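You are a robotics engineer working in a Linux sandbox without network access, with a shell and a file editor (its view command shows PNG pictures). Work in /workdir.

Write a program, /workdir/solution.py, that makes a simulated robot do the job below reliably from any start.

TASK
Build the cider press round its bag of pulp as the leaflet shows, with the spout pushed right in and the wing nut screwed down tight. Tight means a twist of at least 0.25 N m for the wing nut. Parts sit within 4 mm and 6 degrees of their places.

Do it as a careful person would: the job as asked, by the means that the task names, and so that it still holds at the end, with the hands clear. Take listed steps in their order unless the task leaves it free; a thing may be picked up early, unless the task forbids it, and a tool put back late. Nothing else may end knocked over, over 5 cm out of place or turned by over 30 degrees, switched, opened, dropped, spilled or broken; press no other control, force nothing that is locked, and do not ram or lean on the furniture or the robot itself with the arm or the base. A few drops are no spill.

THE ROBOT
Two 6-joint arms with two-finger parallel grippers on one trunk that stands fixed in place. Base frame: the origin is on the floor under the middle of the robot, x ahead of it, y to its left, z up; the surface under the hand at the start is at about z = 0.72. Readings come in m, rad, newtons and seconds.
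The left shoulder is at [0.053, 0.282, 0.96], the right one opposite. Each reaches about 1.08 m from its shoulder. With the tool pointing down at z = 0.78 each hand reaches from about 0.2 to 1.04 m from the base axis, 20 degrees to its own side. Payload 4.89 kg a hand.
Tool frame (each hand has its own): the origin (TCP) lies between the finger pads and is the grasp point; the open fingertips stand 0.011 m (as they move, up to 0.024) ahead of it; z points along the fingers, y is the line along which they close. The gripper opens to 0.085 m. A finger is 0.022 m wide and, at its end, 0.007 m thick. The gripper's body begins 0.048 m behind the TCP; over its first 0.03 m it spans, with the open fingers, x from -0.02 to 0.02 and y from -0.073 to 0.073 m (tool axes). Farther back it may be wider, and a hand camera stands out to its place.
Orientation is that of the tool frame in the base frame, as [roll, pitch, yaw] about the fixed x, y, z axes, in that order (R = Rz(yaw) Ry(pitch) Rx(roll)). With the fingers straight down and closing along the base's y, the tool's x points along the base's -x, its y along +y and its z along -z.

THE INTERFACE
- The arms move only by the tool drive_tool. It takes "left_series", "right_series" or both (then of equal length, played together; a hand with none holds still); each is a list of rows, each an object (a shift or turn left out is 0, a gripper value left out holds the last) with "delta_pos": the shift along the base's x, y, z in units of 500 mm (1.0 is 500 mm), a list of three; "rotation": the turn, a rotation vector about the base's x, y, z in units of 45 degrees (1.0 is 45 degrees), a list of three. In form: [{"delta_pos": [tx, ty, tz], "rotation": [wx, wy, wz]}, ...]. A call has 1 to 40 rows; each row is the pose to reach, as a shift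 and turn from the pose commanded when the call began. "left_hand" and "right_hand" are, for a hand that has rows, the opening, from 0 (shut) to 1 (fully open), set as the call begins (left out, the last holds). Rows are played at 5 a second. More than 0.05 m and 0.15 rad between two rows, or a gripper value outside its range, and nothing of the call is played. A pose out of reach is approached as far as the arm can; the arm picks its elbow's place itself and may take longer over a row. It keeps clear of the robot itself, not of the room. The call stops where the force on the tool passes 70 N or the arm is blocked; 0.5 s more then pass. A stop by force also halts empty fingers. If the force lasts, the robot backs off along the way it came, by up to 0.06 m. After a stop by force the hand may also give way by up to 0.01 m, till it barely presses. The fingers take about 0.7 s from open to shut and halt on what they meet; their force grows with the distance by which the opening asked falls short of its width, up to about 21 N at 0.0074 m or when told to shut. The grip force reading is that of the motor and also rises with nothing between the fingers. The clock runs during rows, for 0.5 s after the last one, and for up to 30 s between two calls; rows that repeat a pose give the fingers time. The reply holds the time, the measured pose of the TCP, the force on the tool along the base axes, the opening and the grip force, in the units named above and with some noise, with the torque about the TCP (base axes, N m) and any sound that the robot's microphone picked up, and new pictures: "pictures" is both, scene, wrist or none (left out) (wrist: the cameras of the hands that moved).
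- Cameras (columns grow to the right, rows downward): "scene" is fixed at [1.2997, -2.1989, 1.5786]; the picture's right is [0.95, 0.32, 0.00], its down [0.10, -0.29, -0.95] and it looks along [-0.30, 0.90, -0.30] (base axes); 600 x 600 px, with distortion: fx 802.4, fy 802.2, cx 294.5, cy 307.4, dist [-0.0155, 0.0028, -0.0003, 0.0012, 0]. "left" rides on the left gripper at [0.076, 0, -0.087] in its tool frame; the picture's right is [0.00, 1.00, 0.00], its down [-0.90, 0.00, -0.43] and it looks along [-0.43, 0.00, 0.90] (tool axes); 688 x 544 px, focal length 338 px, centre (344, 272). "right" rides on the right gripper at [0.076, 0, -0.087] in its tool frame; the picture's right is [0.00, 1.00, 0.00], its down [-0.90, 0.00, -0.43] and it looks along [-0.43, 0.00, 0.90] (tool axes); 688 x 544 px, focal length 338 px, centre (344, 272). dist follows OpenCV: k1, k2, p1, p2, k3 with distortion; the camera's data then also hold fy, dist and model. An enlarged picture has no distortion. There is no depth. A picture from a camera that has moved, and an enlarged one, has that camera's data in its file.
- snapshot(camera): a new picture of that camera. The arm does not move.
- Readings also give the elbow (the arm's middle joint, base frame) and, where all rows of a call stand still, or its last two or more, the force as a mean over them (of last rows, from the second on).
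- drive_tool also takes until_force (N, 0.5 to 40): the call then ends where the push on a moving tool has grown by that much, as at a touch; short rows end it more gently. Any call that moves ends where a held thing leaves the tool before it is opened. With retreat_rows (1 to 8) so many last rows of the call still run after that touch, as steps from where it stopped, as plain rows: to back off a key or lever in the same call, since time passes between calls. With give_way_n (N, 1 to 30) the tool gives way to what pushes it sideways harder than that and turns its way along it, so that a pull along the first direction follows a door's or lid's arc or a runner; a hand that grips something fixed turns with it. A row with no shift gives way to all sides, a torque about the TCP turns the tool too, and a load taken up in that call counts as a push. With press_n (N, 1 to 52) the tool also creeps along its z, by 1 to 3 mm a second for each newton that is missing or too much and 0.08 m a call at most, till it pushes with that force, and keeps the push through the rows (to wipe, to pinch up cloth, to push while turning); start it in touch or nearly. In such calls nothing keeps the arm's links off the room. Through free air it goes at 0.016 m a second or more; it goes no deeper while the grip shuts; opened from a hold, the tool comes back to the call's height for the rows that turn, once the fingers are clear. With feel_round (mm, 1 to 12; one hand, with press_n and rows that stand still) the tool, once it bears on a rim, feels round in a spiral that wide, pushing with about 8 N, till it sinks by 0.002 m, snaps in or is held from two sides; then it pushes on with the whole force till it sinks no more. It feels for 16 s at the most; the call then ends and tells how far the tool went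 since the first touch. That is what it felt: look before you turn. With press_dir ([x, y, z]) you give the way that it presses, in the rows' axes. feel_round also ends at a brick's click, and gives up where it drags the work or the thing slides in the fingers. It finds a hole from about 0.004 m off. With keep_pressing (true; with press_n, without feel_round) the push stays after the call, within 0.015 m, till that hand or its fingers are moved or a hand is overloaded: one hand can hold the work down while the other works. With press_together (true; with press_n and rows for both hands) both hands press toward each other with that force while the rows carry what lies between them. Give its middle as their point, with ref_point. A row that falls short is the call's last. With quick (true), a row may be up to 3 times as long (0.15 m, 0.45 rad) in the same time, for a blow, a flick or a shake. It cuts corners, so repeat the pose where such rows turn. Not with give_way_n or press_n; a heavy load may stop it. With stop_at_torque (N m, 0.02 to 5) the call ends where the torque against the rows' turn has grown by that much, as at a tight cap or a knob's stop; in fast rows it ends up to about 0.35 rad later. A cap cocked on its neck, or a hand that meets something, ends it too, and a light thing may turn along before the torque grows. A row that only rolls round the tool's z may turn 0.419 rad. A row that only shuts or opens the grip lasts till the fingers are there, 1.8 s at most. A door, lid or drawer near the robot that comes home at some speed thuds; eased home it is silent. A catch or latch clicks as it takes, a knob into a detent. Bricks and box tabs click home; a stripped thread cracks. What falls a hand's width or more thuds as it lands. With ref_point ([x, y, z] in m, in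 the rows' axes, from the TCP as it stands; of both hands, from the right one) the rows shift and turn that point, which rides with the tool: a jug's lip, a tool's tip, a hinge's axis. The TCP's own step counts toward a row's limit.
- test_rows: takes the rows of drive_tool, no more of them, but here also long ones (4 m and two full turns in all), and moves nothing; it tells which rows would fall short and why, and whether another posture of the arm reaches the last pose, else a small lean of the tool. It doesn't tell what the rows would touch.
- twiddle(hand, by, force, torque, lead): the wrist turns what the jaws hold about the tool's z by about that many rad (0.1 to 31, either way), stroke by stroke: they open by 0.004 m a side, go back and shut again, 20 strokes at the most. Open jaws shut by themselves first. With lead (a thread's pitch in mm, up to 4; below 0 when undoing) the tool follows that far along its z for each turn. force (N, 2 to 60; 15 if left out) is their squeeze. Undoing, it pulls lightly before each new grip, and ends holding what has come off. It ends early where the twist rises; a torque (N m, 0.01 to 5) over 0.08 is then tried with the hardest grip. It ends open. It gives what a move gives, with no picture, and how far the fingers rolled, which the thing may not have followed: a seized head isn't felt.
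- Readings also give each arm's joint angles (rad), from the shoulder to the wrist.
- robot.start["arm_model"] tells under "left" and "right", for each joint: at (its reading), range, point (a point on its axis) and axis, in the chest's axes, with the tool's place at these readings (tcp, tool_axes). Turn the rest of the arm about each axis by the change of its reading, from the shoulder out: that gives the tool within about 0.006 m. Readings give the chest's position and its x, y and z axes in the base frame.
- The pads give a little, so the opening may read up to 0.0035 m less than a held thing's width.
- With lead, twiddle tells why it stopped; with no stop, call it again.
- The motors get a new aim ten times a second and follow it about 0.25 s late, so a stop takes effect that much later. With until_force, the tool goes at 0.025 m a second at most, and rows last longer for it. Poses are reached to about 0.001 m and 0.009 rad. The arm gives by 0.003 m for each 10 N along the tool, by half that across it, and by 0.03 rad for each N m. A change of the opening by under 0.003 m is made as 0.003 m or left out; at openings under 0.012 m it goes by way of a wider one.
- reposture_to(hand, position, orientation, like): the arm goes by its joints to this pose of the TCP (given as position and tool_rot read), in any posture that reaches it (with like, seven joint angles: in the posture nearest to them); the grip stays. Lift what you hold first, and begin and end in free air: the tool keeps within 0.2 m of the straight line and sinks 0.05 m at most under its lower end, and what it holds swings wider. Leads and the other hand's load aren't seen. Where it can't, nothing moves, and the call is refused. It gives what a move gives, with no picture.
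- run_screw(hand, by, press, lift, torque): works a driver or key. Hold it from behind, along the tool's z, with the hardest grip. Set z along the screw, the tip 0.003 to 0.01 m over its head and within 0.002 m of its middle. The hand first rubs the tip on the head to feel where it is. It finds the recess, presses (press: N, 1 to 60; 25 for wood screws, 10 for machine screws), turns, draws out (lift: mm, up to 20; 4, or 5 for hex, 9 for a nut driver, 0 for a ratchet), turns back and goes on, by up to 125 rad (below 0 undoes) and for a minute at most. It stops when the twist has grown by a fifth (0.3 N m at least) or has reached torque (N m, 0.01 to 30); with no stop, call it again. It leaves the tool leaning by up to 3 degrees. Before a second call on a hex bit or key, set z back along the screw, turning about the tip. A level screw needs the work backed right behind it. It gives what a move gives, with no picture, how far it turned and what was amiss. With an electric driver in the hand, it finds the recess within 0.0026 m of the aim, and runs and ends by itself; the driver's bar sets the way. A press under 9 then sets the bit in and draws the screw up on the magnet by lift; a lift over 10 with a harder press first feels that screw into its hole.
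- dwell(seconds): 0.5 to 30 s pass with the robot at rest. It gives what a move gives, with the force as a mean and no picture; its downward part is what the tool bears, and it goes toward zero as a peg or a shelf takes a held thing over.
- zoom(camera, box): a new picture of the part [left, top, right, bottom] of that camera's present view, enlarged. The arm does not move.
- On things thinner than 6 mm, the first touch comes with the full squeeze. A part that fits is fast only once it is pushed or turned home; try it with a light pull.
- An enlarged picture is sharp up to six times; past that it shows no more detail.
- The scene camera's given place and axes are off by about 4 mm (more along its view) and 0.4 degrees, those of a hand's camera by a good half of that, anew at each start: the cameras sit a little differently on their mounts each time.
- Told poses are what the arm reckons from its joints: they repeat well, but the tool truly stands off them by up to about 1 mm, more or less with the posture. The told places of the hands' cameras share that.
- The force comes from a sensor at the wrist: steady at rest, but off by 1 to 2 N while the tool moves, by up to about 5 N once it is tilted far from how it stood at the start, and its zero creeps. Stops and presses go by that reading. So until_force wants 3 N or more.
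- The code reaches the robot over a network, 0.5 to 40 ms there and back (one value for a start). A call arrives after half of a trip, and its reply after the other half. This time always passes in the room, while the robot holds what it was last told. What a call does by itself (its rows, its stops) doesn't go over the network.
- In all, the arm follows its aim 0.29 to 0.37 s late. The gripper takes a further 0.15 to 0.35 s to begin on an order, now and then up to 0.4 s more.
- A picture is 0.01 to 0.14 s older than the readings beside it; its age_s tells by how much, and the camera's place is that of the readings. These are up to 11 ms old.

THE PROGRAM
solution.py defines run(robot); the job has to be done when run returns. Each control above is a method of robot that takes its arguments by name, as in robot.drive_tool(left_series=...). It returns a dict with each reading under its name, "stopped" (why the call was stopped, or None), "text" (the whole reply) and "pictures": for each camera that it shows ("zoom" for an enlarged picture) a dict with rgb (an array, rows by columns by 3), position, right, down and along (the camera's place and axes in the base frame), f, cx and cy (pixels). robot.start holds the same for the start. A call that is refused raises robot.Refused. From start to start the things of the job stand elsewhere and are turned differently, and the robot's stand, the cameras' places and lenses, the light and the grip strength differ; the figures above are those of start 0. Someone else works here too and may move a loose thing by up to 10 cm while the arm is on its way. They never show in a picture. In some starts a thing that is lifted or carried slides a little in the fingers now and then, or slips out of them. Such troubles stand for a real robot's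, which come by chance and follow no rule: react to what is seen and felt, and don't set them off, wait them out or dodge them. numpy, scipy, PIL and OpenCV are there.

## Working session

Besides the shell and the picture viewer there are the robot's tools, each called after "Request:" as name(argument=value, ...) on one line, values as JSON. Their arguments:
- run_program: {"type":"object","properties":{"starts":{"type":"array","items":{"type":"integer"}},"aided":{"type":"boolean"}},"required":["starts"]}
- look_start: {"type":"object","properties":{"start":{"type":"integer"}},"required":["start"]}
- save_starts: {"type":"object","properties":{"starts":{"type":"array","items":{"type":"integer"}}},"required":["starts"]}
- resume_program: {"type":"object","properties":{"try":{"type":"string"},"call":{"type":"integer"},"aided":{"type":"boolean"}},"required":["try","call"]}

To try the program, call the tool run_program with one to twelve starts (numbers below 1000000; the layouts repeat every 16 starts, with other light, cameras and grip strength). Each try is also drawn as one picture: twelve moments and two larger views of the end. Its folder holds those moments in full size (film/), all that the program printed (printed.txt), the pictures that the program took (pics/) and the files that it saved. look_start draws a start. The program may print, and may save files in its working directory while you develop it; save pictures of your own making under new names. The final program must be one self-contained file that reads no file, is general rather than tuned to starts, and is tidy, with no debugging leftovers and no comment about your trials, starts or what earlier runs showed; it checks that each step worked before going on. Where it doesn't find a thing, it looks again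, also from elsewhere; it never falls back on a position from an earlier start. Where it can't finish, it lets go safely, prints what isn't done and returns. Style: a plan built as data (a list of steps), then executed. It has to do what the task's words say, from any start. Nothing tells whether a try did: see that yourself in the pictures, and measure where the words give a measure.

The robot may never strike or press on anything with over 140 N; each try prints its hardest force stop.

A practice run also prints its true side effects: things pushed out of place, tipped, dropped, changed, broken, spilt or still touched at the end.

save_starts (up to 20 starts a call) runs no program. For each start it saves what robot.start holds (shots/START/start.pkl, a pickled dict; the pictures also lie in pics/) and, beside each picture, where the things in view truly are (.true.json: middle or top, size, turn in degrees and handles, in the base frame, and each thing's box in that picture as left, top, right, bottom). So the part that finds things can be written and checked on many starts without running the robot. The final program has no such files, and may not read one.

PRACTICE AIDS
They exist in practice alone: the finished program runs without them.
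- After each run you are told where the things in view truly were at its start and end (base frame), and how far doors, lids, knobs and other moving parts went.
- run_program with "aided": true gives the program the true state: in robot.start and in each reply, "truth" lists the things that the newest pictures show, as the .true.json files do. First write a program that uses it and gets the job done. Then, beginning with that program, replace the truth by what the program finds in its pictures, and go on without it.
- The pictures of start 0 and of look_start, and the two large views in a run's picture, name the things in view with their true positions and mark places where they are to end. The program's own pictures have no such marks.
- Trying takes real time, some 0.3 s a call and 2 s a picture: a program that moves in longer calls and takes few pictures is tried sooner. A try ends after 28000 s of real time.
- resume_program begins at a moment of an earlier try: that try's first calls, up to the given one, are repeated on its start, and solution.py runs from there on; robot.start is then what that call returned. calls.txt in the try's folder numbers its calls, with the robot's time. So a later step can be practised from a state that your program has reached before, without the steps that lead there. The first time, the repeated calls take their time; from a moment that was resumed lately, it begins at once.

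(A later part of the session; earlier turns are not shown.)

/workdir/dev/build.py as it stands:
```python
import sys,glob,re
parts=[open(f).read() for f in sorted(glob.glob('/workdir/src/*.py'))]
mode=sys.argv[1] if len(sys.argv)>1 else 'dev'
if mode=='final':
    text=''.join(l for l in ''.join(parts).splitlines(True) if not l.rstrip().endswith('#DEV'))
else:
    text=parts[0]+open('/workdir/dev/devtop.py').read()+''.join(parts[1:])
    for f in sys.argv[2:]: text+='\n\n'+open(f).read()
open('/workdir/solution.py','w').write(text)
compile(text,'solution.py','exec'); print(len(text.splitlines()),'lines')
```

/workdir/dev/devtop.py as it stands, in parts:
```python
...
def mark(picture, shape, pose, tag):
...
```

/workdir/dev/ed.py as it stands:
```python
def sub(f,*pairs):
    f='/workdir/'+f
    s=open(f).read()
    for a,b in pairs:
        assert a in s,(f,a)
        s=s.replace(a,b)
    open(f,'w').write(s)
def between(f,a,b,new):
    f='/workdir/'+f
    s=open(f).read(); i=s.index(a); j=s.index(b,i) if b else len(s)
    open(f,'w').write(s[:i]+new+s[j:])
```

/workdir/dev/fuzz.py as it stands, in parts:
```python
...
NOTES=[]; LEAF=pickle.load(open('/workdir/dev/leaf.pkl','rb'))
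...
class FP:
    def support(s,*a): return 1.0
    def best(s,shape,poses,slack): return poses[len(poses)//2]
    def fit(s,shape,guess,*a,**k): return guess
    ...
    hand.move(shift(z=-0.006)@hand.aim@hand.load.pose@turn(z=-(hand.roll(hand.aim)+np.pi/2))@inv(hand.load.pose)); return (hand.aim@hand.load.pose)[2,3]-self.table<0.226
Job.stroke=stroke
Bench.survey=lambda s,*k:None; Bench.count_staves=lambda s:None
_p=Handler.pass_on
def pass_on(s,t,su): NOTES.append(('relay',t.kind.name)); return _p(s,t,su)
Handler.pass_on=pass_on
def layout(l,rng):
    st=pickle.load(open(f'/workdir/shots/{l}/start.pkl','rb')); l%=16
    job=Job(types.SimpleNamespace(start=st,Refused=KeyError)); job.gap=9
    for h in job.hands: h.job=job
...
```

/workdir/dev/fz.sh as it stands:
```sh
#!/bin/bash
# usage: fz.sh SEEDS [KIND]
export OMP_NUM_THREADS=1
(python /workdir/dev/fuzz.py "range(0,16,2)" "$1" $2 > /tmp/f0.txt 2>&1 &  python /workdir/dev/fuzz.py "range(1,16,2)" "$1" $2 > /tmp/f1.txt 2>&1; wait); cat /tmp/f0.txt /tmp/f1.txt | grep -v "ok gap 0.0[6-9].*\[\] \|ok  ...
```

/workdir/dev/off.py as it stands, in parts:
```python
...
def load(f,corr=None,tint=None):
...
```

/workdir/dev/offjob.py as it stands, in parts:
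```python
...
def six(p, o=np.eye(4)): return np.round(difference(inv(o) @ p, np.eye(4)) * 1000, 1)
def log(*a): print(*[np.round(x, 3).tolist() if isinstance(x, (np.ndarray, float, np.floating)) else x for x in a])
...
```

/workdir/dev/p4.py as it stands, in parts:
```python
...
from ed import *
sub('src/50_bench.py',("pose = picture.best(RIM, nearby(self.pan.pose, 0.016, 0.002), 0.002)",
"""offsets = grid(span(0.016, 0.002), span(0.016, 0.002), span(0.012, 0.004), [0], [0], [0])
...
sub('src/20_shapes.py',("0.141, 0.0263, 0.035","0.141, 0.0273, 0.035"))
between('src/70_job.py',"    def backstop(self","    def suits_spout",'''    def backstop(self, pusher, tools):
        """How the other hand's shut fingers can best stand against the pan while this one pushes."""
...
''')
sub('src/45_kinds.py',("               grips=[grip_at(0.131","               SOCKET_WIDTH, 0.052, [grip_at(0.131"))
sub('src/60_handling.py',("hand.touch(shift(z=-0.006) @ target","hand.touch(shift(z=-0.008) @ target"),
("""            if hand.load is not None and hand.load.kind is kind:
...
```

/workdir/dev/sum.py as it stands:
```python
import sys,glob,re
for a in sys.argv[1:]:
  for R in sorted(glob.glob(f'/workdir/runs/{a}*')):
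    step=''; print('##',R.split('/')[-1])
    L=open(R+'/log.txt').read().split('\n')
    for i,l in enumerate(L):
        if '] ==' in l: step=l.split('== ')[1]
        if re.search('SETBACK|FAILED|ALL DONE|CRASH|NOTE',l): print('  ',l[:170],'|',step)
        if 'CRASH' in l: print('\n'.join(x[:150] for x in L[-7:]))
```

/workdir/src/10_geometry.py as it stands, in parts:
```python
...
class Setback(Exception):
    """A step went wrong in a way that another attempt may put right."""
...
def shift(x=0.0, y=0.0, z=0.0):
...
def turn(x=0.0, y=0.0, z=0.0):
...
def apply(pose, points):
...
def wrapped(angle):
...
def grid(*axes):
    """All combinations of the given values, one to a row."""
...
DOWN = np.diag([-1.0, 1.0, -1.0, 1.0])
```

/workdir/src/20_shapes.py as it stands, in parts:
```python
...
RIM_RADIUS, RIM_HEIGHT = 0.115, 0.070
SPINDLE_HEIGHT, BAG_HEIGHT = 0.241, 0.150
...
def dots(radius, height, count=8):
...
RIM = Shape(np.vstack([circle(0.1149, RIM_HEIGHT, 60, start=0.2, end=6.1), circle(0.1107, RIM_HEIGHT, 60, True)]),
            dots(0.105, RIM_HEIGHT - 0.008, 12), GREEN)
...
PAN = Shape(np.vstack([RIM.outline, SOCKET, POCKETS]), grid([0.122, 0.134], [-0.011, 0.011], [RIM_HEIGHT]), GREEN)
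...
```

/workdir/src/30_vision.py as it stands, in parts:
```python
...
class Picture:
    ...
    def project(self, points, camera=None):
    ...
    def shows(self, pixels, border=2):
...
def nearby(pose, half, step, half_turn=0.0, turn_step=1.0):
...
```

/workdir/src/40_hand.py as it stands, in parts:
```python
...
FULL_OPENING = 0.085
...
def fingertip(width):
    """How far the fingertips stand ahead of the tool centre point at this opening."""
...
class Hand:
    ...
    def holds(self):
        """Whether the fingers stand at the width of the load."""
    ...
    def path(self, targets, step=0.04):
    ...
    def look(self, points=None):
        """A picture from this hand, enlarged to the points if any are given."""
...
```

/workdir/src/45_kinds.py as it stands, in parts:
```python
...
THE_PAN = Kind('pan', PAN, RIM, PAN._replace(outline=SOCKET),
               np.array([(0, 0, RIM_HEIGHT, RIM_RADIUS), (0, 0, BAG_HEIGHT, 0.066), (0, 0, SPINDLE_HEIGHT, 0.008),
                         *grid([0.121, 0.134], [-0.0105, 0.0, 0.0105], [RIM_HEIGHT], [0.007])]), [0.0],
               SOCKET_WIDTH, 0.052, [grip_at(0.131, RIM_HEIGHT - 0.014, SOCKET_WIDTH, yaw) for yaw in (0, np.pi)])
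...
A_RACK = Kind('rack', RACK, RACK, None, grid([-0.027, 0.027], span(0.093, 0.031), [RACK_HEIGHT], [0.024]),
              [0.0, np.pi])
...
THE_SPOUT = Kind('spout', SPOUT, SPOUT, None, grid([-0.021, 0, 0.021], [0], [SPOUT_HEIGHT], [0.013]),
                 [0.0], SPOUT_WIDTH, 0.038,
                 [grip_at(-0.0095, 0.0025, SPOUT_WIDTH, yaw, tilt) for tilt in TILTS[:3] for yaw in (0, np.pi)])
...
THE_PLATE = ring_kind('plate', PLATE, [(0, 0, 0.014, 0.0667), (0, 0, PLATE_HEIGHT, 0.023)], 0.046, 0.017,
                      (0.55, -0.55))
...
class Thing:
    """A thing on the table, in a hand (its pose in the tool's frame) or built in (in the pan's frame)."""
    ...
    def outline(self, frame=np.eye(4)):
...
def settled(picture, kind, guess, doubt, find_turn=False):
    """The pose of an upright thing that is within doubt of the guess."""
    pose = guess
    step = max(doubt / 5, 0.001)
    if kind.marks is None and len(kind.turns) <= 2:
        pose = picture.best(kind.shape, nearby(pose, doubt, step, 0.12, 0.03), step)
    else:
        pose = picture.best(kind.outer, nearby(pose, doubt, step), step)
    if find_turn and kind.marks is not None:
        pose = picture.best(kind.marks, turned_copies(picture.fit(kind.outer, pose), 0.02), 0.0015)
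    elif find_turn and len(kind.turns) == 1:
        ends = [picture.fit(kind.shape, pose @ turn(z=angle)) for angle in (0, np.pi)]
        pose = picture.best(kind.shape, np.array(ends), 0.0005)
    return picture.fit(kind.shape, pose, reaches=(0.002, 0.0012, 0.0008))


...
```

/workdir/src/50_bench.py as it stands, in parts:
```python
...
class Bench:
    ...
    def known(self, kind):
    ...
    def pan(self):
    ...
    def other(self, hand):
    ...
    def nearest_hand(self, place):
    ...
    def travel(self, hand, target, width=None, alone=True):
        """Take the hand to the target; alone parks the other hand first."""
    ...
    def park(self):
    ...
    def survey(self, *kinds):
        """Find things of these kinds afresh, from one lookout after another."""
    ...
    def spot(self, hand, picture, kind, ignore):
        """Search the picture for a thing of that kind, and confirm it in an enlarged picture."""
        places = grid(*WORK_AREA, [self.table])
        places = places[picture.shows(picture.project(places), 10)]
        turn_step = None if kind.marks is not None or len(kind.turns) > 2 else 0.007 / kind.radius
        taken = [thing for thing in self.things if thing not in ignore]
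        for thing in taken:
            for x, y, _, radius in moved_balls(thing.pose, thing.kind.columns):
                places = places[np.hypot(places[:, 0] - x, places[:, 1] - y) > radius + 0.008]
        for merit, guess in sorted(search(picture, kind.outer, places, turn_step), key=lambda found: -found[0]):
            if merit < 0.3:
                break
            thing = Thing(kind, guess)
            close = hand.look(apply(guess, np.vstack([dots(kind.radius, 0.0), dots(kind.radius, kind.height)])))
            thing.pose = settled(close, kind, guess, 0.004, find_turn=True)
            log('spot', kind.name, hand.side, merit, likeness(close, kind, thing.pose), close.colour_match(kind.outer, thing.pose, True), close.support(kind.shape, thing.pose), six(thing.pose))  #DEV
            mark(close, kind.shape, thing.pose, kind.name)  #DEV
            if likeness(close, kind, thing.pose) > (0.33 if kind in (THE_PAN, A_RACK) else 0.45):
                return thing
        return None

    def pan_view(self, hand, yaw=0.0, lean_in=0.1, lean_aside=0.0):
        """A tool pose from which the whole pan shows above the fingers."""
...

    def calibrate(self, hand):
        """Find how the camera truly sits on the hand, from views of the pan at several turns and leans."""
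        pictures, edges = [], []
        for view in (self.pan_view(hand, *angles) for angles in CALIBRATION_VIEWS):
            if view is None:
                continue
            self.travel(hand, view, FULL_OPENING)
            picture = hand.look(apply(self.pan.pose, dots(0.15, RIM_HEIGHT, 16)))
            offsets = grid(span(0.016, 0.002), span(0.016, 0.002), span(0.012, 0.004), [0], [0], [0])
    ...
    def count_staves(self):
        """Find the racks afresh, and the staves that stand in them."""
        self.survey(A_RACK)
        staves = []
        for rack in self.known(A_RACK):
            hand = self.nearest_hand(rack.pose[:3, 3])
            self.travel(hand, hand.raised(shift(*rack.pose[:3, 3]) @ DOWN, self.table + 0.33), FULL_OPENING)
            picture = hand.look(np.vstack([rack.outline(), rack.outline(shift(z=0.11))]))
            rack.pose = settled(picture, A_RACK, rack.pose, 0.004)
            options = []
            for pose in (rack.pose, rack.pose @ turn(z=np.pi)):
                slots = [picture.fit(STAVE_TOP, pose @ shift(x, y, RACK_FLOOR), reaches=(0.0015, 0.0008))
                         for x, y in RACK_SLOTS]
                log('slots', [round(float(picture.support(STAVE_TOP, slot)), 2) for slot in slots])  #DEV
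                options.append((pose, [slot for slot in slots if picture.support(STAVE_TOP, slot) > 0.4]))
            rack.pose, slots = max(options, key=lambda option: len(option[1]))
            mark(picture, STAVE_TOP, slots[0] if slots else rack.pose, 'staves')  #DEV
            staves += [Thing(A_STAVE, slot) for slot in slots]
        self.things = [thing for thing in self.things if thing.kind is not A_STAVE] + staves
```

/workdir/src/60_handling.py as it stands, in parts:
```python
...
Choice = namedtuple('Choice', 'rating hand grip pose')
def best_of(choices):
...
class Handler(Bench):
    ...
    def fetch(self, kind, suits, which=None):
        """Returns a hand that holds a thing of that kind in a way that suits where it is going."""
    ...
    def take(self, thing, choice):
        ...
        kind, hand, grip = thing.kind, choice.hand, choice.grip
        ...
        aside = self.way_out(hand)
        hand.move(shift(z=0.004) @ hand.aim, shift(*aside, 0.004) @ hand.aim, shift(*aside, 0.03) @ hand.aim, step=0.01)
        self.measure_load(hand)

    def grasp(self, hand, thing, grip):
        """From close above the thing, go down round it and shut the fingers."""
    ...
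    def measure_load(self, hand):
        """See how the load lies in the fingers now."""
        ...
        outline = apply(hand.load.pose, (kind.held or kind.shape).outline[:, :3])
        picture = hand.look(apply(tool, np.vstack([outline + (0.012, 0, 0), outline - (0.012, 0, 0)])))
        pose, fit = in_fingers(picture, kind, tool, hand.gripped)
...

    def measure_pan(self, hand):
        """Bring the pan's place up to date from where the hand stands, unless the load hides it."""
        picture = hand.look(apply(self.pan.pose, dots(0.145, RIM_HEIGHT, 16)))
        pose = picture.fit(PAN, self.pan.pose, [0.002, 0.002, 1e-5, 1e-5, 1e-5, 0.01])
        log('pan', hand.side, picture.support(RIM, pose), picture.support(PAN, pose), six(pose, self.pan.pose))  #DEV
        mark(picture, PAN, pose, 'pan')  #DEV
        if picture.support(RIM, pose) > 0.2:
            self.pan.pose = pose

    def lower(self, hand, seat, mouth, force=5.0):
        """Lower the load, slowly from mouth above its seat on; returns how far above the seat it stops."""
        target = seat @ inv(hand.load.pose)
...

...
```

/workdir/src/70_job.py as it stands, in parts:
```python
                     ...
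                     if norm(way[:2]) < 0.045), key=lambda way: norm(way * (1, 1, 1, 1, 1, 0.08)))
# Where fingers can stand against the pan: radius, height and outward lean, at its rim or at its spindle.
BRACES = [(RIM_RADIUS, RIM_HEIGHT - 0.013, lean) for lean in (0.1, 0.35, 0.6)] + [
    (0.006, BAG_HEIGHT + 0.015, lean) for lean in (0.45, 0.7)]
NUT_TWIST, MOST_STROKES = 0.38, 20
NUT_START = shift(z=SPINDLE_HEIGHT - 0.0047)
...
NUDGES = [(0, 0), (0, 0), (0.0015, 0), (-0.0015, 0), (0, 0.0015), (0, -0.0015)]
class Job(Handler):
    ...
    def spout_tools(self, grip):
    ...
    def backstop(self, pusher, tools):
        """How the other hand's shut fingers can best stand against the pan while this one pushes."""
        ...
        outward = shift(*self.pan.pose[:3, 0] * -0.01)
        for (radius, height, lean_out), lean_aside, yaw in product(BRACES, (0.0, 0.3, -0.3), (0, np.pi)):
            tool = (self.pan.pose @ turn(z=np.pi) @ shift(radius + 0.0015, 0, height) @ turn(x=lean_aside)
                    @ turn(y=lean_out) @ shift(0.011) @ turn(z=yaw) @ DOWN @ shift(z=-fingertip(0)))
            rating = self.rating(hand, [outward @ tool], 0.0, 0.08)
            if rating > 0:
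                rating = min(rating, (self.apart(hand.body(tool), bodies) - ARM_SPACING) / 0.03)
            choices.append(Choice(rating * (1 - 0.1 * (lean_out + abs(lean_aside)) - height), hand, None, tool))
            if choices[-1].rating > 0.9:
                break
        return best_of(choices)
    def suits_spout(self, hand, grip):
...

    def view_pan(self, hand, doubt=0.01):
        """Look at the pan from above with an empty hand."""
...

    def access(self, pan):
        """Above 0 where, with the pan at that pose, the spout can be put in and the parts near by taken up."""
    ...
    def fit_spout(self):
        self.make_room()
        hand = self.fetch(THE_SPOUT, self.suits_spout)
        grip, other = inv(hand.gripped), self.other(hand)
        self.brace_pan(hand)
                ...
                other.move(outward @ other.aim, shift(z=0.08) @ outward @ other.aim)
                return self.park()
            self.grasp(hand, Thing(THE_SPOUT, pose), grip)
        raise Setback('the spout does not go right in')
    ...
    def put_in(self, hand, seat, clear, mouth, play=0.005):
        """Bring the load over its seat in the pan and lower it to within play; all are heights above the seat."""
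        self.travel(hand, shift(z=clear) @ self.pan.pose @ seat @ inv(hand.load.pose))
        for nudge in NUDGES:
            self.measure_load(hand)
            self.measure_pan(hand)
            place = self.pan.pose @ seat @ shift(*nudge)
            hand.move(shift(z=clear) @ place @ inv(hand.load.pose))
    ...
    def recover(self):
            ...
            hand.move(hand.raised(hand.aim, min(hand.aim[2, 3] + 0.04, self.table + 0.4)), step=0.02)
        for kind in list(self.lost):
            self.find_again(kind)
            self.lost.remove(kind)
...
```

```bash
cd /workdir && python - <<'E'
import sys; sys.path.insert(0,'dev')
from ed import *
between('src/45_kinds.py',"""    pose = guess
    step = max(doubt""","    if find_turn and kind.marks is not None",'''    pose = guess
    for half in (doubt, doubt / 4) if doubt > 0.008 else (doubt,):
        step = max(half / 6, 0.001)
        if kind.marks is None and len(kind.turns) <= 2:
            pose = picture.best(kind.shape, nearby(pose, half, step, 0.12, 0.03), step)
        else:
            pose = picture.best(kind.outer, nearby(pose, half, step), step)
''')
sub('src/50_bench.py',("""            if merit < 0.3:
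                break
            thing = Thing(kind, guess)
""","""            thing = Thing(kind, guess)
            if merit < 0.3 or not picture.shows(picture.project(thing.outline())).all():
                continue
"""),
("picture = hand.look(np.vstack([rack.outline(), rack.outline(shift(z=0.11))]))\n            rack.pose = settled(picture, A_RACK, rack.pose, 0.004)",
"picture = hand.look(apply(rack.pose, grid([-0.06, 0.06], [-0.13, 0.13], [0.0, 0.13])))\n            rack.pose = settled(picture, A_RACK, rack.pose, 0.024)"),
("    def calibrate(self, hand):",'''    def view_pan(self, hand):
        """Look at the pan from above, and search for it if it is not where it was."""
        for _ in range(3):
            self.travel(hand, self.pan_view(hand), None if hand.load else FULL_OPENING)
            picture = hand.look(apply(self.pan.pose, dots(0.17, RIM_HEIGHT, 16)))
            pose = settled(picture, THE_PAN, self.pan.pose, 0.02, find_turn=True)
            log('view pan', hand.side, picture.support(RIM, pose), six(pose, self.pan.pose))  #DEV
            mark(picture, PAN, pose, 'view')  #DEV
            if picture.support(RIM, pose) > 0.4:
                self.pan.pose = pose
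                return
            self.survey(THE_PAN)
        raise Setback('the pan cannot be made out')

    def calibrate(self, hand):'''))
between('src/70_job.py',"    def view_pan(","    def access(","")
sub('src/60_handling.py',("""shift(*aside, 0.03) @ hand.aim, step=0.01)
        self.measure_load(hand)
""","""shift(*aside, 0.03) @ hand.aim, step=0.01)
        if not hand.holds():
            raise Setback(f'the {kind.name} did not come up with the fingers')
"""),
("np.vstack([outline + (0.012, 0, 0), outline - (0.012, 0, 0)])","np.vstack([outline + (0.02, 0, 0), outline - (0.02, 0, 0)])"))
between('src/60_handling.py',"    def measure_pan(","    def lower(",'''    def measure_pan(self, hand):
        """Bring the pan's place up to date from where the hand stands; returns whether it showed there."""
        picture = hand.look(apply(self.pan.pose, dots(0.145, RIM_HEIGHT, 16)))
        pose = picture.fit(PAN, self.pan.pose, [0.002, 0.002, 1e-5, 1e-5, 1e-5, 0.01])
        log('pan', hand.side, picture.support(RIM, pose), picture.support(PAN, pose), six(pose, self.pan.pose))  #DEV
        mark(picture, PAN, pose, 'pan')  #DEV
        if picture.support(RIM, pose) > 0.2:
            self.pan.pose = pose
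        return picture.support(RIM, pose) > 0.2

''')
sub('src/70_job.py',("""        self.travel(hand, shift(z=clear) @ self.pan.pose @ seat @ inv(hand.load.pose))
        for nudge in NUDGES:
            self.measure_load(hand)
            self.measure_pan(hand)
""","""        if hand.load.kind is THE_PLATE:
            self.view_pan(self.other(hand))
        self.travel(hand, shift(z=clear) @ self.pan.pose @ seat @ inv(hand.load.pose))
        for nudge in NUDGES:
            self.measure_load(hand)
            if hand.load.kind is not THE_PLATE and not self.measure_pan(hand):
                raise Setback('the pan is not where it was')
"""),
("""# Where fingers can stand against the pan: radius, height and outward lean, at its rim or at its spindle.
BRACES = [(RIM_RADIUS, RIM_HEIGHT - 0.013, lean) for lean in (0.1, 0.35, 0.6)] + [
    (0.006, BAG_HEIGHT + 0.015, lean) for lean in (0.45, 0.7)]
""","""# How fingers can stand against the rim: their angle round it from across the socket, and their lean out and aside.
BRACES = sorted(product((0.0, 0.2, -0.2, 0.4, -0.4), (0.1, 0.35, 0.6), (0.0, 0.3, -0.3)),
                key=lambda brace: abs(np.array(brace)) @ (0.8, 0.1, 0.1))
"""),
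("""        for (radius, height, lean_out), lean_aside, yaw in product(BRACES, (0.0, 0.3, -0.3), (0, np.pi)):
            tool = (self.pan.pose @ turn(z=np.pi) @ shift(radius + 0.0015, 0, height) @ turn(x=lean_aside)
                    @ turn(y=lean_out) @ shift(0.011) @ turn(z=yaw) @ DOWN @ shift(z=-fingertip(0)))
""","""        for (angle, lean_out, lean_aside), yaw in product(BRACES, (0, np.pi)):
            tool = (self.pan.pose @ turn(z=np.pi + angle) @ shift(RIM_RADIUS + 0.0015, 0, RIM_HEIGHT - 0.013)
                    @ turn(lean_aside) @ turn(y=lean_out) @ shift(0.011) @ turn(z=yaw) @ DOWN @ shift(z=-fingertip(0)))
"""),
("""            choices.append(Choice(rating * (1 - 0.1 * (lean_out + abs(lean_aside)) - height), hand, None, tool))
            if choices[-1].rating > 0.9:
""","""            choices.append(Choice(rating * (1 - abs(angle)), hand, None, tool))
            if best_of(choices).rating > 1 - abs(angle):
"""),
("""                return self.park()
""","""                return self.view_pan(hand)
"""),
("""        for kind in list(self.lost):
""","""        if self.known(THE_PAN):
            self.view_pan(self.nearest_hand(self.pan.pose[:3, 3]))
        for kind in list(self.lost):
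"""))
sub('dev/fuzz.py',("    def support(s,*a): return 1.0\n","    def support(s,*a): return 1.0\n"),("Job.stroke=stroke\n","""Job.stroke=stroke
_b=Job.brace_pan
def brace(s,p):
    c=s.backstop(p,s.spout_tools(inv(p.load.pose))); a=wrapped(np.arctan2(*(inv(s.pan.pose)@c.pose@shift(z=fingertip(0)))[1::-1,3])-np.pi)
    if abs(a)>0.1 or c.rating<0.5: NOTES.append(('brace',round(float(a),1),round(float(c.rating),2)))
    return _b(s,p)
Job.brace_pan=brace
"""))
E
dev/fz.sh "[0]"; dev/fz.sh "range(1,4)" THE_PAN,6
```

```text
4 0 None None ok gap 0.076 [['brace', -0.2, 0.89]] 12s
7 0 None None ok gap 0.091 [['brace', -0.4, 0.33]] 14s
15 0 None None ok gap 0.083 [['NOTE room', 0.9676958797651597, 'right', [0.0, 0.0, 0.0, 0.0, 0.0, -150.0]], ['relay', 'wing nut']] 15s
16
0 1 pan [0.064, -0.008] ok gap 0.099 [['NOTE room', 1.105373292510749, 'right', [-20.0, 0.0, 0.0, 0.0, 0.0, 0.0]]] 4s
4 2 pan [-0.045, -0.041] ok gap 0.070 [['brace', -0.4, 0.33]] 5s
4 3 pan [-0.06, 0.055] ok gap 0.080 [['brace', -0.2, 0.87]] 4s
10 1 pan [-0.018, -0.073] ok gap 0.088 [['brace', -0.2, 0.74]] 5s
12 2 pan [-0.089, 0.01] ok gap 0.059 [] 1s
12 3 pan [-0.047, -0.019] ok gap 0.053 [] 2s
14 3 pan [0.001, -0.078] ok gap 0.092 [['brace', -0.2, 0.88]] 3s
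1 1 pan [0.046, -0.05] ok gap 0.053 [] 2s
7 1 pan [-0.087, -0.001] ok gap 0.065 [['brace', -0.4, 0.32]] 3s
7 2 pan [0.059, -0.053] ok gap 0.115 [['relay', 'spout']] 10s
7 3 pan [0.006, 0.056] ok gap 0.100 [['brace', -0.4, 0.66]] 6s
11 1 pan [-0.083, -0.003] ok gap 0.083 [['NOTE room', 0.8704161357214569, 'left', [-20.0, 0.0, 0.0, 0.0, 0.0, -150.0]]] 3s
11 3 pan [-0.054, -0.066] FAIL push the spout into its socket: there is no room in front of the socket gap 9.000 [] 0s
13 1 pan [0.049, 0.064] ok gap 0.077 [['NOTE room', 0.6145659654664302, 'right', [-20.0, 0.0, 0.0, 0.0, 0.0, 0.0]], ['brace', -0.2, 0.86]] 3s
13 3 pan [0.013, -0.069] ok gap 0.074 [['brace', -0.2, 0.88]] 2s
48
```

```bash
cd /workdir && python - <<'E'
import sys; sys.path.insert(0,'dev')
from ed import *
sub('src/70_job.py',("""        if hand.load.kind is THE_PLATE:
            self.view_pan(self.other(hand))
""",""),
("            if hand.load.kind is not THE_PLATE and not self.measure_pan(hand):","            hides_pan = hand.load.kind is THE_PLATE\n            if not hides_pan and not self.measure_pan(hand):"),
("""        hand = self.fetch(THE_SPOUT, self.suits_spout)
""","""        needed = 0.6 * max(self.suits_spout(hand, grip) for grip in THE_SPOUT.grips for hand in self.hands)
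        hand = self.fetch(THE_SPOUT, lambda hand, grip: self.suits_spout(hand, grip) - needed)
"""))
E
dev/fz.sh "[0]" None,6; python dev/build.py dev dev/r2.py
```

```text
4 0 None None ok gap 0.076 [['brace', -0.2, 0.89]] 6s
5 0 None None ok gap 0.089 [['relay', 'spout']] 6s
7 0 None None ok gap 0.075 [['relay', 'spout']] 12s
15 0 None None ok gap 0.083 [['NOTE room', 0.9676958797651597, 'right', [0.0, 0.0, 0.0, 0.0, 0.0, -150.0]]] 2s
16
1671 lines
```

Request:
run_program(starts=[31,22,20,21,25,26,27,28])

```text
start 31: the program ran to its end; ended at 457 s after 266 calls; force stops 0; side effects: none; picture: runs/019_start31/film.png
truly, at the start (base frame, m): press pan middle [0.684, -0.173, 0.84], turned 2.0 degrees; oak stave middle [0.742, -0.529, 0.79], turned 179.0 degrees; oak stave middle [0.743, -0.471, 0.79], turned 179.0 degrees; oak stave middle [0.744, -0.413, 0.79], turned 179.0 degrees; oak stave middle [0.745, -0.355, 0.79], turned 179.0 degrees; oak stave middle [0.687, -0.499, 0.79], turned 179.0 degrees; oak stave middle [0.688, -0.441, 0.79], turned 179.0 degrees; oak stave middle [0.689, -0.383, 0.79], turned 179.0 degrees; oak stave middle [0.607, 0.055, 0.79], turned -176.0 degrees; oak stave middle [0.603, 0.113, 0.79], turned -176.0 degrees; oak stave middle [0.599, 0.171, 0.79], turned -176.0 degrees; oak stave middle [0.594, 0.228, 0.79], turned -176.0 degrees; oak stave middle [0.549, 0.08, 0.79], turned -176.0 degrees; oak stave middle [0.545, 0.137, 0.79], turned -176.0 degrees; oak stave middle [0.541, 0.195, 0.79], turned -176.0 degrees; basket hoop middle [0.89, -0.596, 0.741], turned 19.0 degrees
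truly, at the end (base frame, m): press pan middle [0.674, -0.17, 0.84], turned -3.0 degrees; oak stave middle [0.742, -0.529, 0.79], turned 179.0 degrees; oak stave middle [0.743, -0.471, 0.79], turned 179.0 degrees; oak stave middle [0.744, -0.413, 0.79], turned 179.0 degrees; oak stave middle [0.745, -0.355, 0.79], turned 179.0 degrees; oak stave middle [0.687, -0.499, 0.79], turned 179.0 degrees; oak stave middle [0.688, -0.441, 0.79], turned 179.0 degrees; oak stave middle [0.689, -0.383, 0.79], turned 179.0 degrees; oak stave middle [0.607, 0.055, 0.79], turned -176.0 degrees; oak stave middle [0.603, 0.113, 0.79], turned -176.0 degrees; oak stave middle [0.599, 0.171, 0.79], turned -176.0 degrees; oak stave middle [0.594, 0.228, 0.79], turned -176.0 degrees; oak stave middle [0.549, 0.08, 0.79], turned -176.0 degrees; oak stave middle [0.545, 0.137, 0.79], turned -176.0 degrees; oak stave middle [0.541, 0.195, 0.79], turned -176.0 degrees; basket hoop middle [0.89, -0.596, 0.741], turned 19.0 degrees
Setback while trying to push the spout into its socket: the spout is not in its socket.
Setback while trying to push the spout into its socket: the spout could not be found.
Setback while trying to push the spout into its socket: the spout could not be found.
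Setback while trying to push the spout into its socket: the spout could not be found.
Setback while trying to push the spout into its socket: the spout could not be found.
FAILED push the spout into its socket

start 22: the program ran to its end; ended at 895 s after 416 calls; force stops 0; side effects: none; picture: runs/019_start22/film.png
truly, at the start (base frame, m): press pan middle [0.565, -0.146, 0.84], turned 90.0 degrees; oak stave middle [0.557, -0.486, 0.79], turned -177.0 degrees; oak stave middle [0.553, -0.428, 0.79], turned -177.0 degrees; oak stave middle [0.55, -0.37, 0.79], turned -177.0 degrees; oak stave middle [0.547, -0.312, 0.79], turned -177.0 degrees; oak stave middle [0.499, -0.46, 0.79], turned -177.0 degrees; oak stave middle [0.496, -0.402, 0.79], turned -177.0 degrees; oak stave middle [0.493, -0.344, 0.79], turned -177.0 degrees; oak stave middle [0.526, 0.052, 0.79], turned -159.0 degrees; oak stave middle [0.505, 0.106, 0.79], turned -159.0 degrees; oak stave middle [0.484, 0.16, 0.79], turned -159.0 degrees; oak stave middle [0.463, 0.214, 0.79], turned -159.0 degrees; oak stave middle [0.464, 0.058, 0.79], turned -159.0 degrees; oak stave middle [0.443, 0.112, 0.79], turned -159.0 degrees; oak stave middle [0.422, 0.167, 0.79], turned -159.0 degrees; basket hoop middle [0.714, -0.527, 0.741], turned 23.0 degrees
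truly, at the end (base frame, m): press pan middle [0.564, -0.146, 0.84], turned 89.0 degrees; oak stave middle [0.479, -0.128, 0.834], turned 166.0 degrees; oak stave middle [0.479, -0.162, 0.834], turned -168.0 degrees; oak stave middle [0.493, -0.192, 0.834], turned -142.0 degrees; oak stave middle [0.518, -0.213, 0.834], turned -117.0 degrees; oak stave middle [0.551, -0.221, 0.834], turned -91.0 degrees; oak stave middle [0.583, -0.214, 0.834], turned -65.0 degrees; oak stave middle [0.609, -0.194, 0.834], turned -40.0 degrees; oak stave middle [0.585, -0.079, 0.834], turned 63.0 degrees; oak stave middle [0.611, -0.101, 0.834], turned 38.0 degrees; oak stave middle [0.521, -0.078, 0.834], turned 115.0 degrees; oak stave middle [0.494, -0.098, 0.834], turned 140.0 degrees; oak stave middle [0.553, -0.071, 0.834], turned 89.0 degrees; oak stave middle [0.625, -0.164, 0.834], turned -14.0 degrees; oak stave middle [0.625, -0.131, 0.834], turned 12.0 degrees; basket hoop middle [0.553, -0.147, 0.903], turned 89.0 degrees
Setback while trying to slip the washer on the spindle: the washer slipped from the right hand.
Setback while trying to slip the washer on the spindle: the pan is not where it was.
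Setback while trying to slip the washer on the spindle: the pan is not where it was.
Setback while trying to slip the washer on the spindle: the pan is not where it was.
Setback while trying to slip the washer on the spindle: the pan is not where it was.
FAILED slip the washer on the spindle

start 20: the program ran to its end; ended at 1173 s after 528 calls; force stops 0; side effects: none; picture: runs/019_start20/film.png
truly, at the start (base frame, m): press pan middle [0.501, -0.172, 0.84], turned 107.0 degrees; oak stave middle [0.537, -0.591, 0.79], turned 167.0 degrees; oak stave middle [0.549, -0.534, 0.79], turned 167.0 degrees; oak stave middle [0.562, -0.477, 0.79], turned 167.0 degrees; oak stave middle [0.575, -0.421, 0.79], turned 167.0 degrees; oak stave middle [0.488, -0.55, 0.79], turned 167.0 degrees; oak stave middle [0.501, -0.493, 0.79], turned 167.0 degrees; oak stave middle [0.514, -0.437, 0.79], turned 167.0 degrees; oak stave middle [0.449, 0.059, 0.79], turned 158.0 degrees; oak stave middle [0.471, 0.113, 0.79], turned 158.0 degrees; oak stave middle [0.492, 0.167, 0.79], turned 158.0 degrees; oak stave middle [0.514, 0.221, 0.79], turned 158.0 degrees; oak stave middle [0.408, 0.107, 0.79], turned 158.0 degrees; oak stave middle [0.43, 0.161, 0.79], turned 158.0 degrees; oak stave middle [0.451, 0.215, 0.79], turned 158.0 degrees; basket hoop middle [0.749, -0.586, 0.741], turned -36.0 degrees
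truly, at the end (base frame, m): press pan middle [0.494, -0.176, 0.84], turned 106.0 degrees; oak stave middle [0.532, -0.235, 0.834], turned -48.0 degrees; oak stave middle [0.469, -0.253, 0.834], turned -100.0 degrees; oak stave middle [0.503, -0.251, 0.834], turned -74.0 degrees; oak stave middle [0.551, -0.208, 0.834], turned -22.0 degrees; oak stave middle [0.416, -0.215, 0.834], turned -151.0 degrees; oak stave middle [0.438, -0.24, 0.834], turned 55.0 degrees; oak stave middle [0.407, -0.184, 0.834], turned -177.0 degrees; oak stave middle [0.547, -0.143, 0.834], turned -151.0 degrees; oak stave middle [0.557, -0.175, 0.834], turned -177.0 degrees; oak stave middle [0.432, -0.123, 0.834], turned -48.0 degrees; oak stave middle [0.461, -0.107, 0.834], turned -74.0 degrees; oak stave middle [0.525, -0.117, 0.834], turned -125.0 degrees; oak stave middle [0.494, -0.105, 0.834], turned -100.0 degrees; oak stave middle [0.412, -0.15, 0.834], turned -22.0 degrees; basket hoop middle [0.483, -0.179, 0.903], turned -74.0 degrees
Setback while trying to push the spout into its socket: the spout did not come up with the fingers.
ALL DONE

start 21: the program ran to its end; ended at 932 s after 401 calls; force stops 0; side effects: none; picture: runs/019_start21/film.png
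truly, at the start (base frame, m): press pan middle [0.495, -0.193, 0.84], turned -87.0 degrees; oak stave middle [0.547, -0.581, 0.79], turned 176.0 degrees; oak stave middle [0.552, -0.523, 0.79], turned 176.0 degrees; oak stave middle [0.556, -0.465, 0.79], turned 176.0 degrees; oak stave middle [0.561, -0.407, 0.79], turned 176.0 degrees; oak stave middle [0.494, -0.547, 0.79], turned 176.0 degrees; oak stave middle [0.498, -0.489, 0.79], turned 176.0 degrees; oak stave middle [0.503, -0.432, 0.79], turned 176.0 degrees; oak stave middle [0.531, 0.075, 0.79], turned -174.0 degrees; oak stave middle [0.525, 0.132, 0.79], turned -174.0 degrees; oak stave middle [0.519, 0.19, 0.79], turned -174.0 degrees; oak stave middle [0.514, 0.248, 0.79], turned -174.0 degrees; oak stave middle [0.473, 0.098, 0.79], turned -174.0 degrees; oak stave middle [0.467, 0.156, 0.79], turned -174.0 degrees; oak stave middle [0.461, 0.213, 0.79], turned -174.0 degrees; basket hoop middle [0.723, -0.549, 0.741], turned -134.0 degrees
truly, at the end (base frame, m): press pan middle [0.501, -0.193, 0.84], turned -87.0 degrees; oak stave middle [0.549, -0.258, 0.834], turned 119.0 degrees; oak stave middle [0.517, -0.267, 0.834], turned 93.0 degrees; oak stave middle [0.484, -0.262, 0.834], turned 67.0 degrees; oak stave middle [0.575, -0.236, 0.834], turned 145.0 degrees; oak stave middle [0.441, -0.213, 0.834], turned 16.0 degrees; oak stave middle [0.457, -0.242, 0.834], turned -138.0 degrees; oak stave middle [0.439, -0.179, 0.834], turned -10.0 degrees; oak stave middle [0.585, -0.172, 0.834], turned 16.0 degrees; oak stave middle [0.542, -0.123, 0.834], turned 67.0 degrees; oak stave middle [0.477, -0.127, 0.834], turned -61.0 degrees; oak stave middle [0.452, -0.148, 0.834], turned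 145.0 degrees; oak stave middle [0.587, -0.205, 0.834], turned 170.0 degrees; oak stave middle [0.569, -0.142, 0.834], turned -138.0 degrees; oak stave middle [0.509, -0.118, 0.834], turned 93.0 degrees; basket hoop middle [0.514, -0.193, 0.903], turned -87.0 degrees
Setback while trying to slip the washer on the spindle: the fingers met something on their way to the washer.
Setback while trying to slip the washer on the spindle: the fingers met something on their way to the washer.
Setback while trying to slip the washer on the spindle: the fingers met something on their way to the washer.
Setback while trying to slip the washer on the spindle: the fingers met something on their way to the washer.
Setback while trying to slip the washer on the spindle: the fingers met something on their way to the washer.
FAILED slip the washer on the spindle

start 25: the program ran to its end; ended at 1112 s after 523 calls; force stops 0; side effects: none; picture: runs/019_start25/film.png
truly, at the start (base frame, m): press pan middle [0.481, -0.155, 0.84], turned -110.0 degrees; oak stave middle [0.494, -0.551, 0.79], turned 154.0 degrees; oak stave middle [0.52, -0.499, 0.79], turned 154.0 degrees; oak stave middle [0.545, -0.446, 0.79], turned 154.0 degrees; oak stave middle [0.57, -0.394, 0.79], turned 154.0 degrees; oak stave middle [0.457, -0.5, 0.79], turned 154.0 degrees; oak stave middle [0.482, -0.448, 0.79], turned 154.0 degrees; oak stave middle [0.507, -0.396, 0.79], turned 154.0 degrees; oak stave middle [0.514, 0.098, 0.79], turned -166.0 degrees; oak stave middle [0.5, 0.155, 0.79], turned -166.0 degrees; oak stave middle [0.487, 0.211, 0.79], turned -166.0 degrees; oak stave middle [0.473, 0.267, 0.79], turned -166.0 degrees; oak stave middle [0.453, 0.113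, 0.79], turned -166.0 degrees; oak stave middle [0.439, 0.17, 0.79], turned -166.0 degrees; oak stave middle [0.425, 0.226, 0.79], turned -166.0 degrees; basket hoop middle [0.725, -0.607, 0.741], turned -104.0 degrees
truly, at the end (base frame, m): press pan middle [0.486, -0.156, 0.84], turned -110.0 degrees; oak stave middle [0.426, -0.184, 0.834], turned 18.0 degrees; oak stave middle [0.443, -0.213, 0.834], turned 44.0 degrees; oak stave middle [0.504, -0.235, 0.834], turned 95.0 degrees; oak stave middle [0.536, -0.225, 0.834], turned 121.0 degrees; oak stave middle [0.471, -0.231, 0.834], turned 70.0 degrees; oak stave middle [0.56, -0.202, 0.834], turned 147.0 degrees; oak stave middle [0.523, -0.09, 0.834], turned 69.0 degrees; oak stave middle [0.569, -0.137, 0.834], turned -162.0 degrees; oak stave middle [0.49, -0.086, 0.834], turned -85.0 degrees; oak stave middle [0.458, -0.096, 0.834], turned -59.0 degrees; oak stave middle [0.423, -0.151, 0.834], turned 172.0 degrees; oak stave middle [0.551, -0.108, 0.834], turned -136.0 degrees; oak stave middle [0.572, -0.17, 0.834], turned 172.0 degrees; oak stave middle [0.435, -0.119, 0.834], turned 147.0 degrees; basket hoop middle [0.498, -0.161, 0.903], turned 64.0 degrees
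Setback while trying to slip the block on the spindle: the block did not come up with the fingers.
ALL DONE

start 26: the program ran to its end; ended at 1263 s after 578 calls; force stops 0; side effects: none; picture: runs/019_start26/film.png
truly, at the start (base frame, m): press pan middle [0.423, -0.08, 0.84], turned 92.0 degrees; oak stave middle [0.58, -0.422, 0.79], turned 179.0 degrees; oak stave middle [0.58, -0.364, 0.79], turned 179.0 degrees; oak stave middle [0.581, -0.306, 0.79], turned 179.0 degrees; oak stave middle [0.581, -0.248, 0.79], turned 179.0 degrees; oak stave middle [0.524, -0.392, 0.79], turned 179.0 degrees; oak stave middle [0.524, -0.334, 0.79], turned 179.0 degrees; oak stave middle [0.525, -0.276, 0.79], turned 179.0 degrees; oak stave middle [0.439, 0.176, 0.79], turned 148.0 degrees; oak stave middle [0.469, 0.225, 0.79], turned 148.0 degrees; oak stave middle [0.499, 0.275, 0.79], turned 148.0 degrees; oak stave middle [0.53, 0.324, 0.79], turned 148.0 degrees; oak stave middle [0.406, 0.23, 0.79], turned 148.0 degrees; oak stave middle [0.437, 0.279, 0.79], turned 148.0 degrees; oak stave middle [0.467, 0.329, 0.79], turned 148.0 degrees; basket hoop middle [0.756, -0.434, 0.741], turned -117.0 degrees
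truly, at the end (base frame, m): press pan middle [0.424, -0.078, 0.84], turned 92.0 degrees; oak stave middle [0.445, -0.145, 0.834], turned 117.0 degrees; oak stave middle [0.471, -0.124, 0.834], turned 143.0 degrees; oak stave middle [0.484, -0.06, 0.834], turned -166.0 degrees; oak stave middle [0.484, -0.093, 0.834], turned 169.0 degrees; oak stave middle [0.354, -0.127, 0.834], turned -140.0 degrees; oak stave middle [0.381, -0.147, 0.834], turned 66.0 degrees; oak stave middle [0.414, -0.154, 0.834], turned 91.0 degrees; oak stave middle [0.409, -0.003, 0.834], turned 92.0 degrees; oak stave middle [0.377, -0.012, 0.834], turned -63.0 degrees; oak stave middle [0.351, -0.034, 0.834], turned -37.0 degrees; oak stave middle [0.442, -0.01, 0.834], turned 66.0 degrees; oak stave middle [0.337, -0.064, 0.834], turned 169.0 degrees; oak stave middle [0.339, -0.097, 0.834], turned 15.0 degrees; oak stave middle [0.469, -0.03, 0.834], turned 40.0 degrees; basket hoop middle [0.411, -0.079, 0.903], turned -88.0 degrees
Setback while trying to stand stave 13 in its pocket: the stave slipped from the right hand.
ALL DONE

start 27: the program ran to its end; ended at 1343 s after 614 calls; force stops 0; side effects: none; picture: runs/019_start27/film.png
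truly, at the start (base frame, m): press pan middle [0.422, -0.004, 0.84], turned -18.0 degrees; oak stave middle [0.628, -0.408, 0.79], turned -156.0 degrees; oak stave middle [0.604, -0.355, 0.79], turned -156.0 degrees; oak stave middle [0.581, -0.302, 0.79], turned -156.0 degrees; oak stave middle [0.558, -0.249, 0.79], turned -156.0 degrees; oak stave middle [0.565, -0.404, 0.79], turned -156.0 degrees; oak stave middle [0.541, -0.351, 0.79], turned -156.0 degrees; oak stave middle [0.518, -0.298, 0.79], turned -156.0 degrees; oak stave middle [0.555, 0.214, 0.79], turned -166.0 degrees; oak stave middle [0.54, 0.27, 0.79], turned -166.0 degrees; oak stave middle [0.526, 0.327, 0.79], turned -166.0 degrees; oak stave middle [0.512, 0.383, 0.79], turned -166.0 degrees; oak stave middle [0.493, 0.229, 0.79], turned -166.0 degrees; oak stave middle [0.479, 0.285, 0.79], turned -166.0 degrees; oak stave middle [0.465, 0.341, 0.79], turned -166.0 degrees; basket hoop middle [0.789, -0.332, 0.741], turned 84.0 degrees
truly, at the end (base frame, m): press pan middle [0.424, -0.001, 0.84], turned -18.0 degrees; oak stave middle [0.482, -0.041, 0.834], turned -44.0 degrees; oak stave middle [0.454, -0.059, 0.834], turned -70.0 degrees; oak stave middle [0.421, -0.064, 0.834], turned -95.0 degrees; oak stave middle [0.499, -0.012, 0.834], turned -18.0 degrees; oak stave middle [0.353, 0.001, 0.834], turned -172.0 degrees; oak stave middle [0.389, -0.054, 0.834], turned -121.0 degrees; oak stave middle [0.502, 0.02, 0.834], turned 8.0 degrees; oak stave middle [0.49, 0.052, 0.834], turned -147.0 degrees; oak stave middle [0.466, 0.075, 0.834], turned -121.0 degrees; oak stave middle [0.435, 0.085, 0.834], turned -95.0 degrees; oak stave middle [0.401, 0.081, 0.834], turned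 110.0 degrees; oak stave middle [0.373, 0.062, 0.834], turned 136.0 degrees; oak stave middle [0.356, 0.034, 0.834], turned 162.0 degrees; basket hoop middle [0.429, 0.011, 0.903], turned 162.0 degrees; pressing board middle [0.428, 0.011, 0.887], turned -170.0 degrees
Setback while trying to stand stave 2 in its pocket: the stave slipped from the right hand.
Setback while trying to put the hoop over the staves: the hoop did not come up with the fingers.
Setback while trying to slip the washer on the spindle: the washer slipped from the left hand.
ALL DONE

start 28: the program ran to its end; ended at 744 s after 342 calls; force stops 0; side effects: none; picture: runs/019_start28/film.png
truly, at the start (base frame, m): press pan middle [0.69, -0.114, 0.84], turned 78.0 degrees; oak stave middle [0.63, -0.535, 0.79], turned 179.0 degrees; oak stave middle [0.631, -0.477, 0.79], turned 179.0 degrees; oak stave middle [0.631, -0.419, 0.79], turned 179.0 degrees; oak stave middle [0.632, -0.361, 0.79], turned 179.0 degrees; oak stave middle [0.574, -0.505, 0.79], turned 179.0 degrees; oak stave middle [0.575, -0.447, 0.79], turned 179.0 degrees; oak stave middle [0.576, -0.389, 0.79], turned 179.0 degrees; oak stave middle [0.582, 0.113, 0.79], turned -171.0 degrees; oak stave middle [0.573, 0.171, 0.79], turned -171.0 degrees; oak stave middle [0.563, 0.228, 0.79], turned -171.0 degrees; oak stave middle [0.554, 0.285, 0.79], turned -171.0 degrees; oak stave middle [0.522, 0.133, 0.79], turned -171.0 degrees; oak stave middle [0.513, 0.19, 0.79], turned -171.0 degrees; oak stave middle [0.503, 0.247, 0.79], turned -171.0 degrees; basket hoop middle [0.769, -0.507, 0.741], turned -93.0 degrees
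truly, at the end (base frame, m): press pan middle [0.685, -0.114, 0.84], turned 78.0 degrees; oak stave middle [0.605, -0.079, 0.834], turned -25.0 degrees; oak stave middle [0.598, -0.112, 0.834], turned 0.0 degrees; oak stave middle [0.656, -0.038, 0.834], turned -77.0 degrees; oak stave middle [0.606, -0.144, 0.834], turned -154.0 degrees; oak stave middle [0.627, -0.171, 0.834], turned -128.0 degrees; oak stave middle [0.657, -0.184, 0.834], turned -102.0 degrees; oak stave middle [0.69, -0.184, 0.834], turned -77.0 degrees; oak stave middle [0.719, -0.053, 0.834], turned 52.0 degrees; oak stave middle [0.748, -0.11, 0.834], turned 1.0 degrees; oak stave middle [0.58, 0.008, 0.765], turned -50.0 degrees; oak stave middle [0.626, -0.054, 0.834], turned 129.0 degrees; oak stave middle [0.72, -0.169, 0.834], turned -51.0 degrees; oak stave middle [0.689, -0.038, 0.834], turned -102.0 degrees; oak stave middle [0.74, -0.078, 0.834], turned -154.0 degrees; basket hoop middle [0.769, -0.507, 0.741], turned -93.0 degrees
Setback while trying to stand stave 7 in its pocket: the stave slipped from the left hand.
CRASH
```

```bash
cd /workdir && python dev/sum.py 019 | cut -c1-200 | uniq | head -50; grep -h "left the tool" runs/019*/trace.txt | sed 's/the commanded pose is now the measured one//' | cut -c1-260
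```

```text
## 019_start20
   [70] SETBACK the spout did not come up with the fingers | push the spout into its socket
   [528] ALL DONE | take the hands clear
## 019_start21
   [355] SETBACK the fingers met something on their way to the washer | slip the washer on the spindle
   [366] SETBACK the fingers met something on their way to the washer | slip the washer on the spindle
   [377] SETBACK the fingers met something on their way to the washer | slip the washer on the spindle
   [388] SETBACK the fingers met something on their way to the washer | slip the washer on the spindle
   [399] SETBACK the fingers met something on their way to the washer | slip the washer on the spindle
   [399] FAILED slip the washer on the spindle | slip the washer on the spindle
## 019_start22
   [358] SETBACK the washer slipped from the right hand | slip the washer on the spindle
   [381] SETBACK the pan is not where it was | slip the washer on the spindle
   [390] SETBACK the pan is not where it was | slip the washer on the spindle
   [399] SETBACK the pan is not where it was | slip the washer on the spindle
   [408] SETBACK the pan is not where it was | slip the washer on the spindle
   [408] FAILED slip the washer on the spindle | slip the washer on the spindle
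## 019_start25
   [343] SETBACK the block did not come up with the fingers | slip the block on the spindle
   [523] ALL DONE | take the hands clear
## 019_start26
   [302] SETBACK the stave slipped from the right hand | stand stave 13 in its pocket
   [578] ALL DONE | take the hands clear
## 019_start27
   [115] SETBACK the stave slipped from the right hand | stand stave 2 in its pocket
   [369] SETBACK the hoop did not come up with the fingers | put the hoop over the staves
   [439] SETBACK the washer slipped from the left hand | slip the washer on the spindle
   [614] ALL DONE | take the hands clear
## 019_start28
   [193] SETBACK the stave slipped from the left hand | stand stave 7 in its pocket
   [342] CRASH Traceback (most recent call last): | stand stave 14 in its pocket
  File "solution.py", line 1482, in stave_for
    to_staves = cdist(bases, [stave.pose[:2, 3] for stave in staves])
    raise ValueError('XB must be a 2-dimensional array.')
ValueError: XB must be a 2-dimensional array.

## 019_start31
   [57] NOTE room 0.9677 right [0.0, 0.0, 0.0, 0.0, 0.0, -150.0] | push the spout into its socket
   [92] SETBACK the spout is not in its socket | push the spout into its socket
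   [135] SETBACK the spout could not be found | push the spout into its socket
   [178] SETBACK the spout could not be found | push the spout into its socket
   [221] SETBACK the spout could not be found | push the spout into its socket
   [264] SETBACK the spout could not be found | push the spout into its socket
   [264] FAILED push the spout into its socket | push the spout into its socket
[357] t 772.2 right [0.3459, -0.27, 0.9054] [3.14, -0.495, -2.878] w 0.0079 F [3.6, 2.8, -1.6] M [-0.38, 0.55, 0.07] {} stopped in row 4 (right hand): the held thing left the tool;  []
[301] t 660.6 right [0.5795, -0.3634, 0.8898] [-3.138, 0.003, -1.576] w 0.0 F [-1.3, 0.3, -1.1] M [-0.06, -0.18, -0.02] {} stopped in row 6 (right hand): the held thing left the tool;  []
[114] t 243.2 right [0.6048, -0.355, 0.8904] [-3.14, -0.007, 1.981] w 0.0 F [0.5, -0.6, -0.6] M [0.1, 0.08, 0.0] {} stopped in row 6 (right hand): the held thing left the tool;  []
[438] t 954.0 left [0.7631, -0.0386, 0.775] [-3.136, -0.002, -3.114] w 0.0305 F [-0.6, -0.4, -0.4] M [0.05, -0.1, -0.01] {} stopped in row 6 (left hand): the held thing left the tool;  []
[192] t 422.6 left [0.5934, -0.0022, 1.1351] [3.136, 0.002, -2.639] w 0.0 F [0.2, 0.4, -0.3] M [-0.07, 0.05, 0.0] {} stopped in row 23 (left hand): the held thing left the tool;  ['heard: thud']
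```

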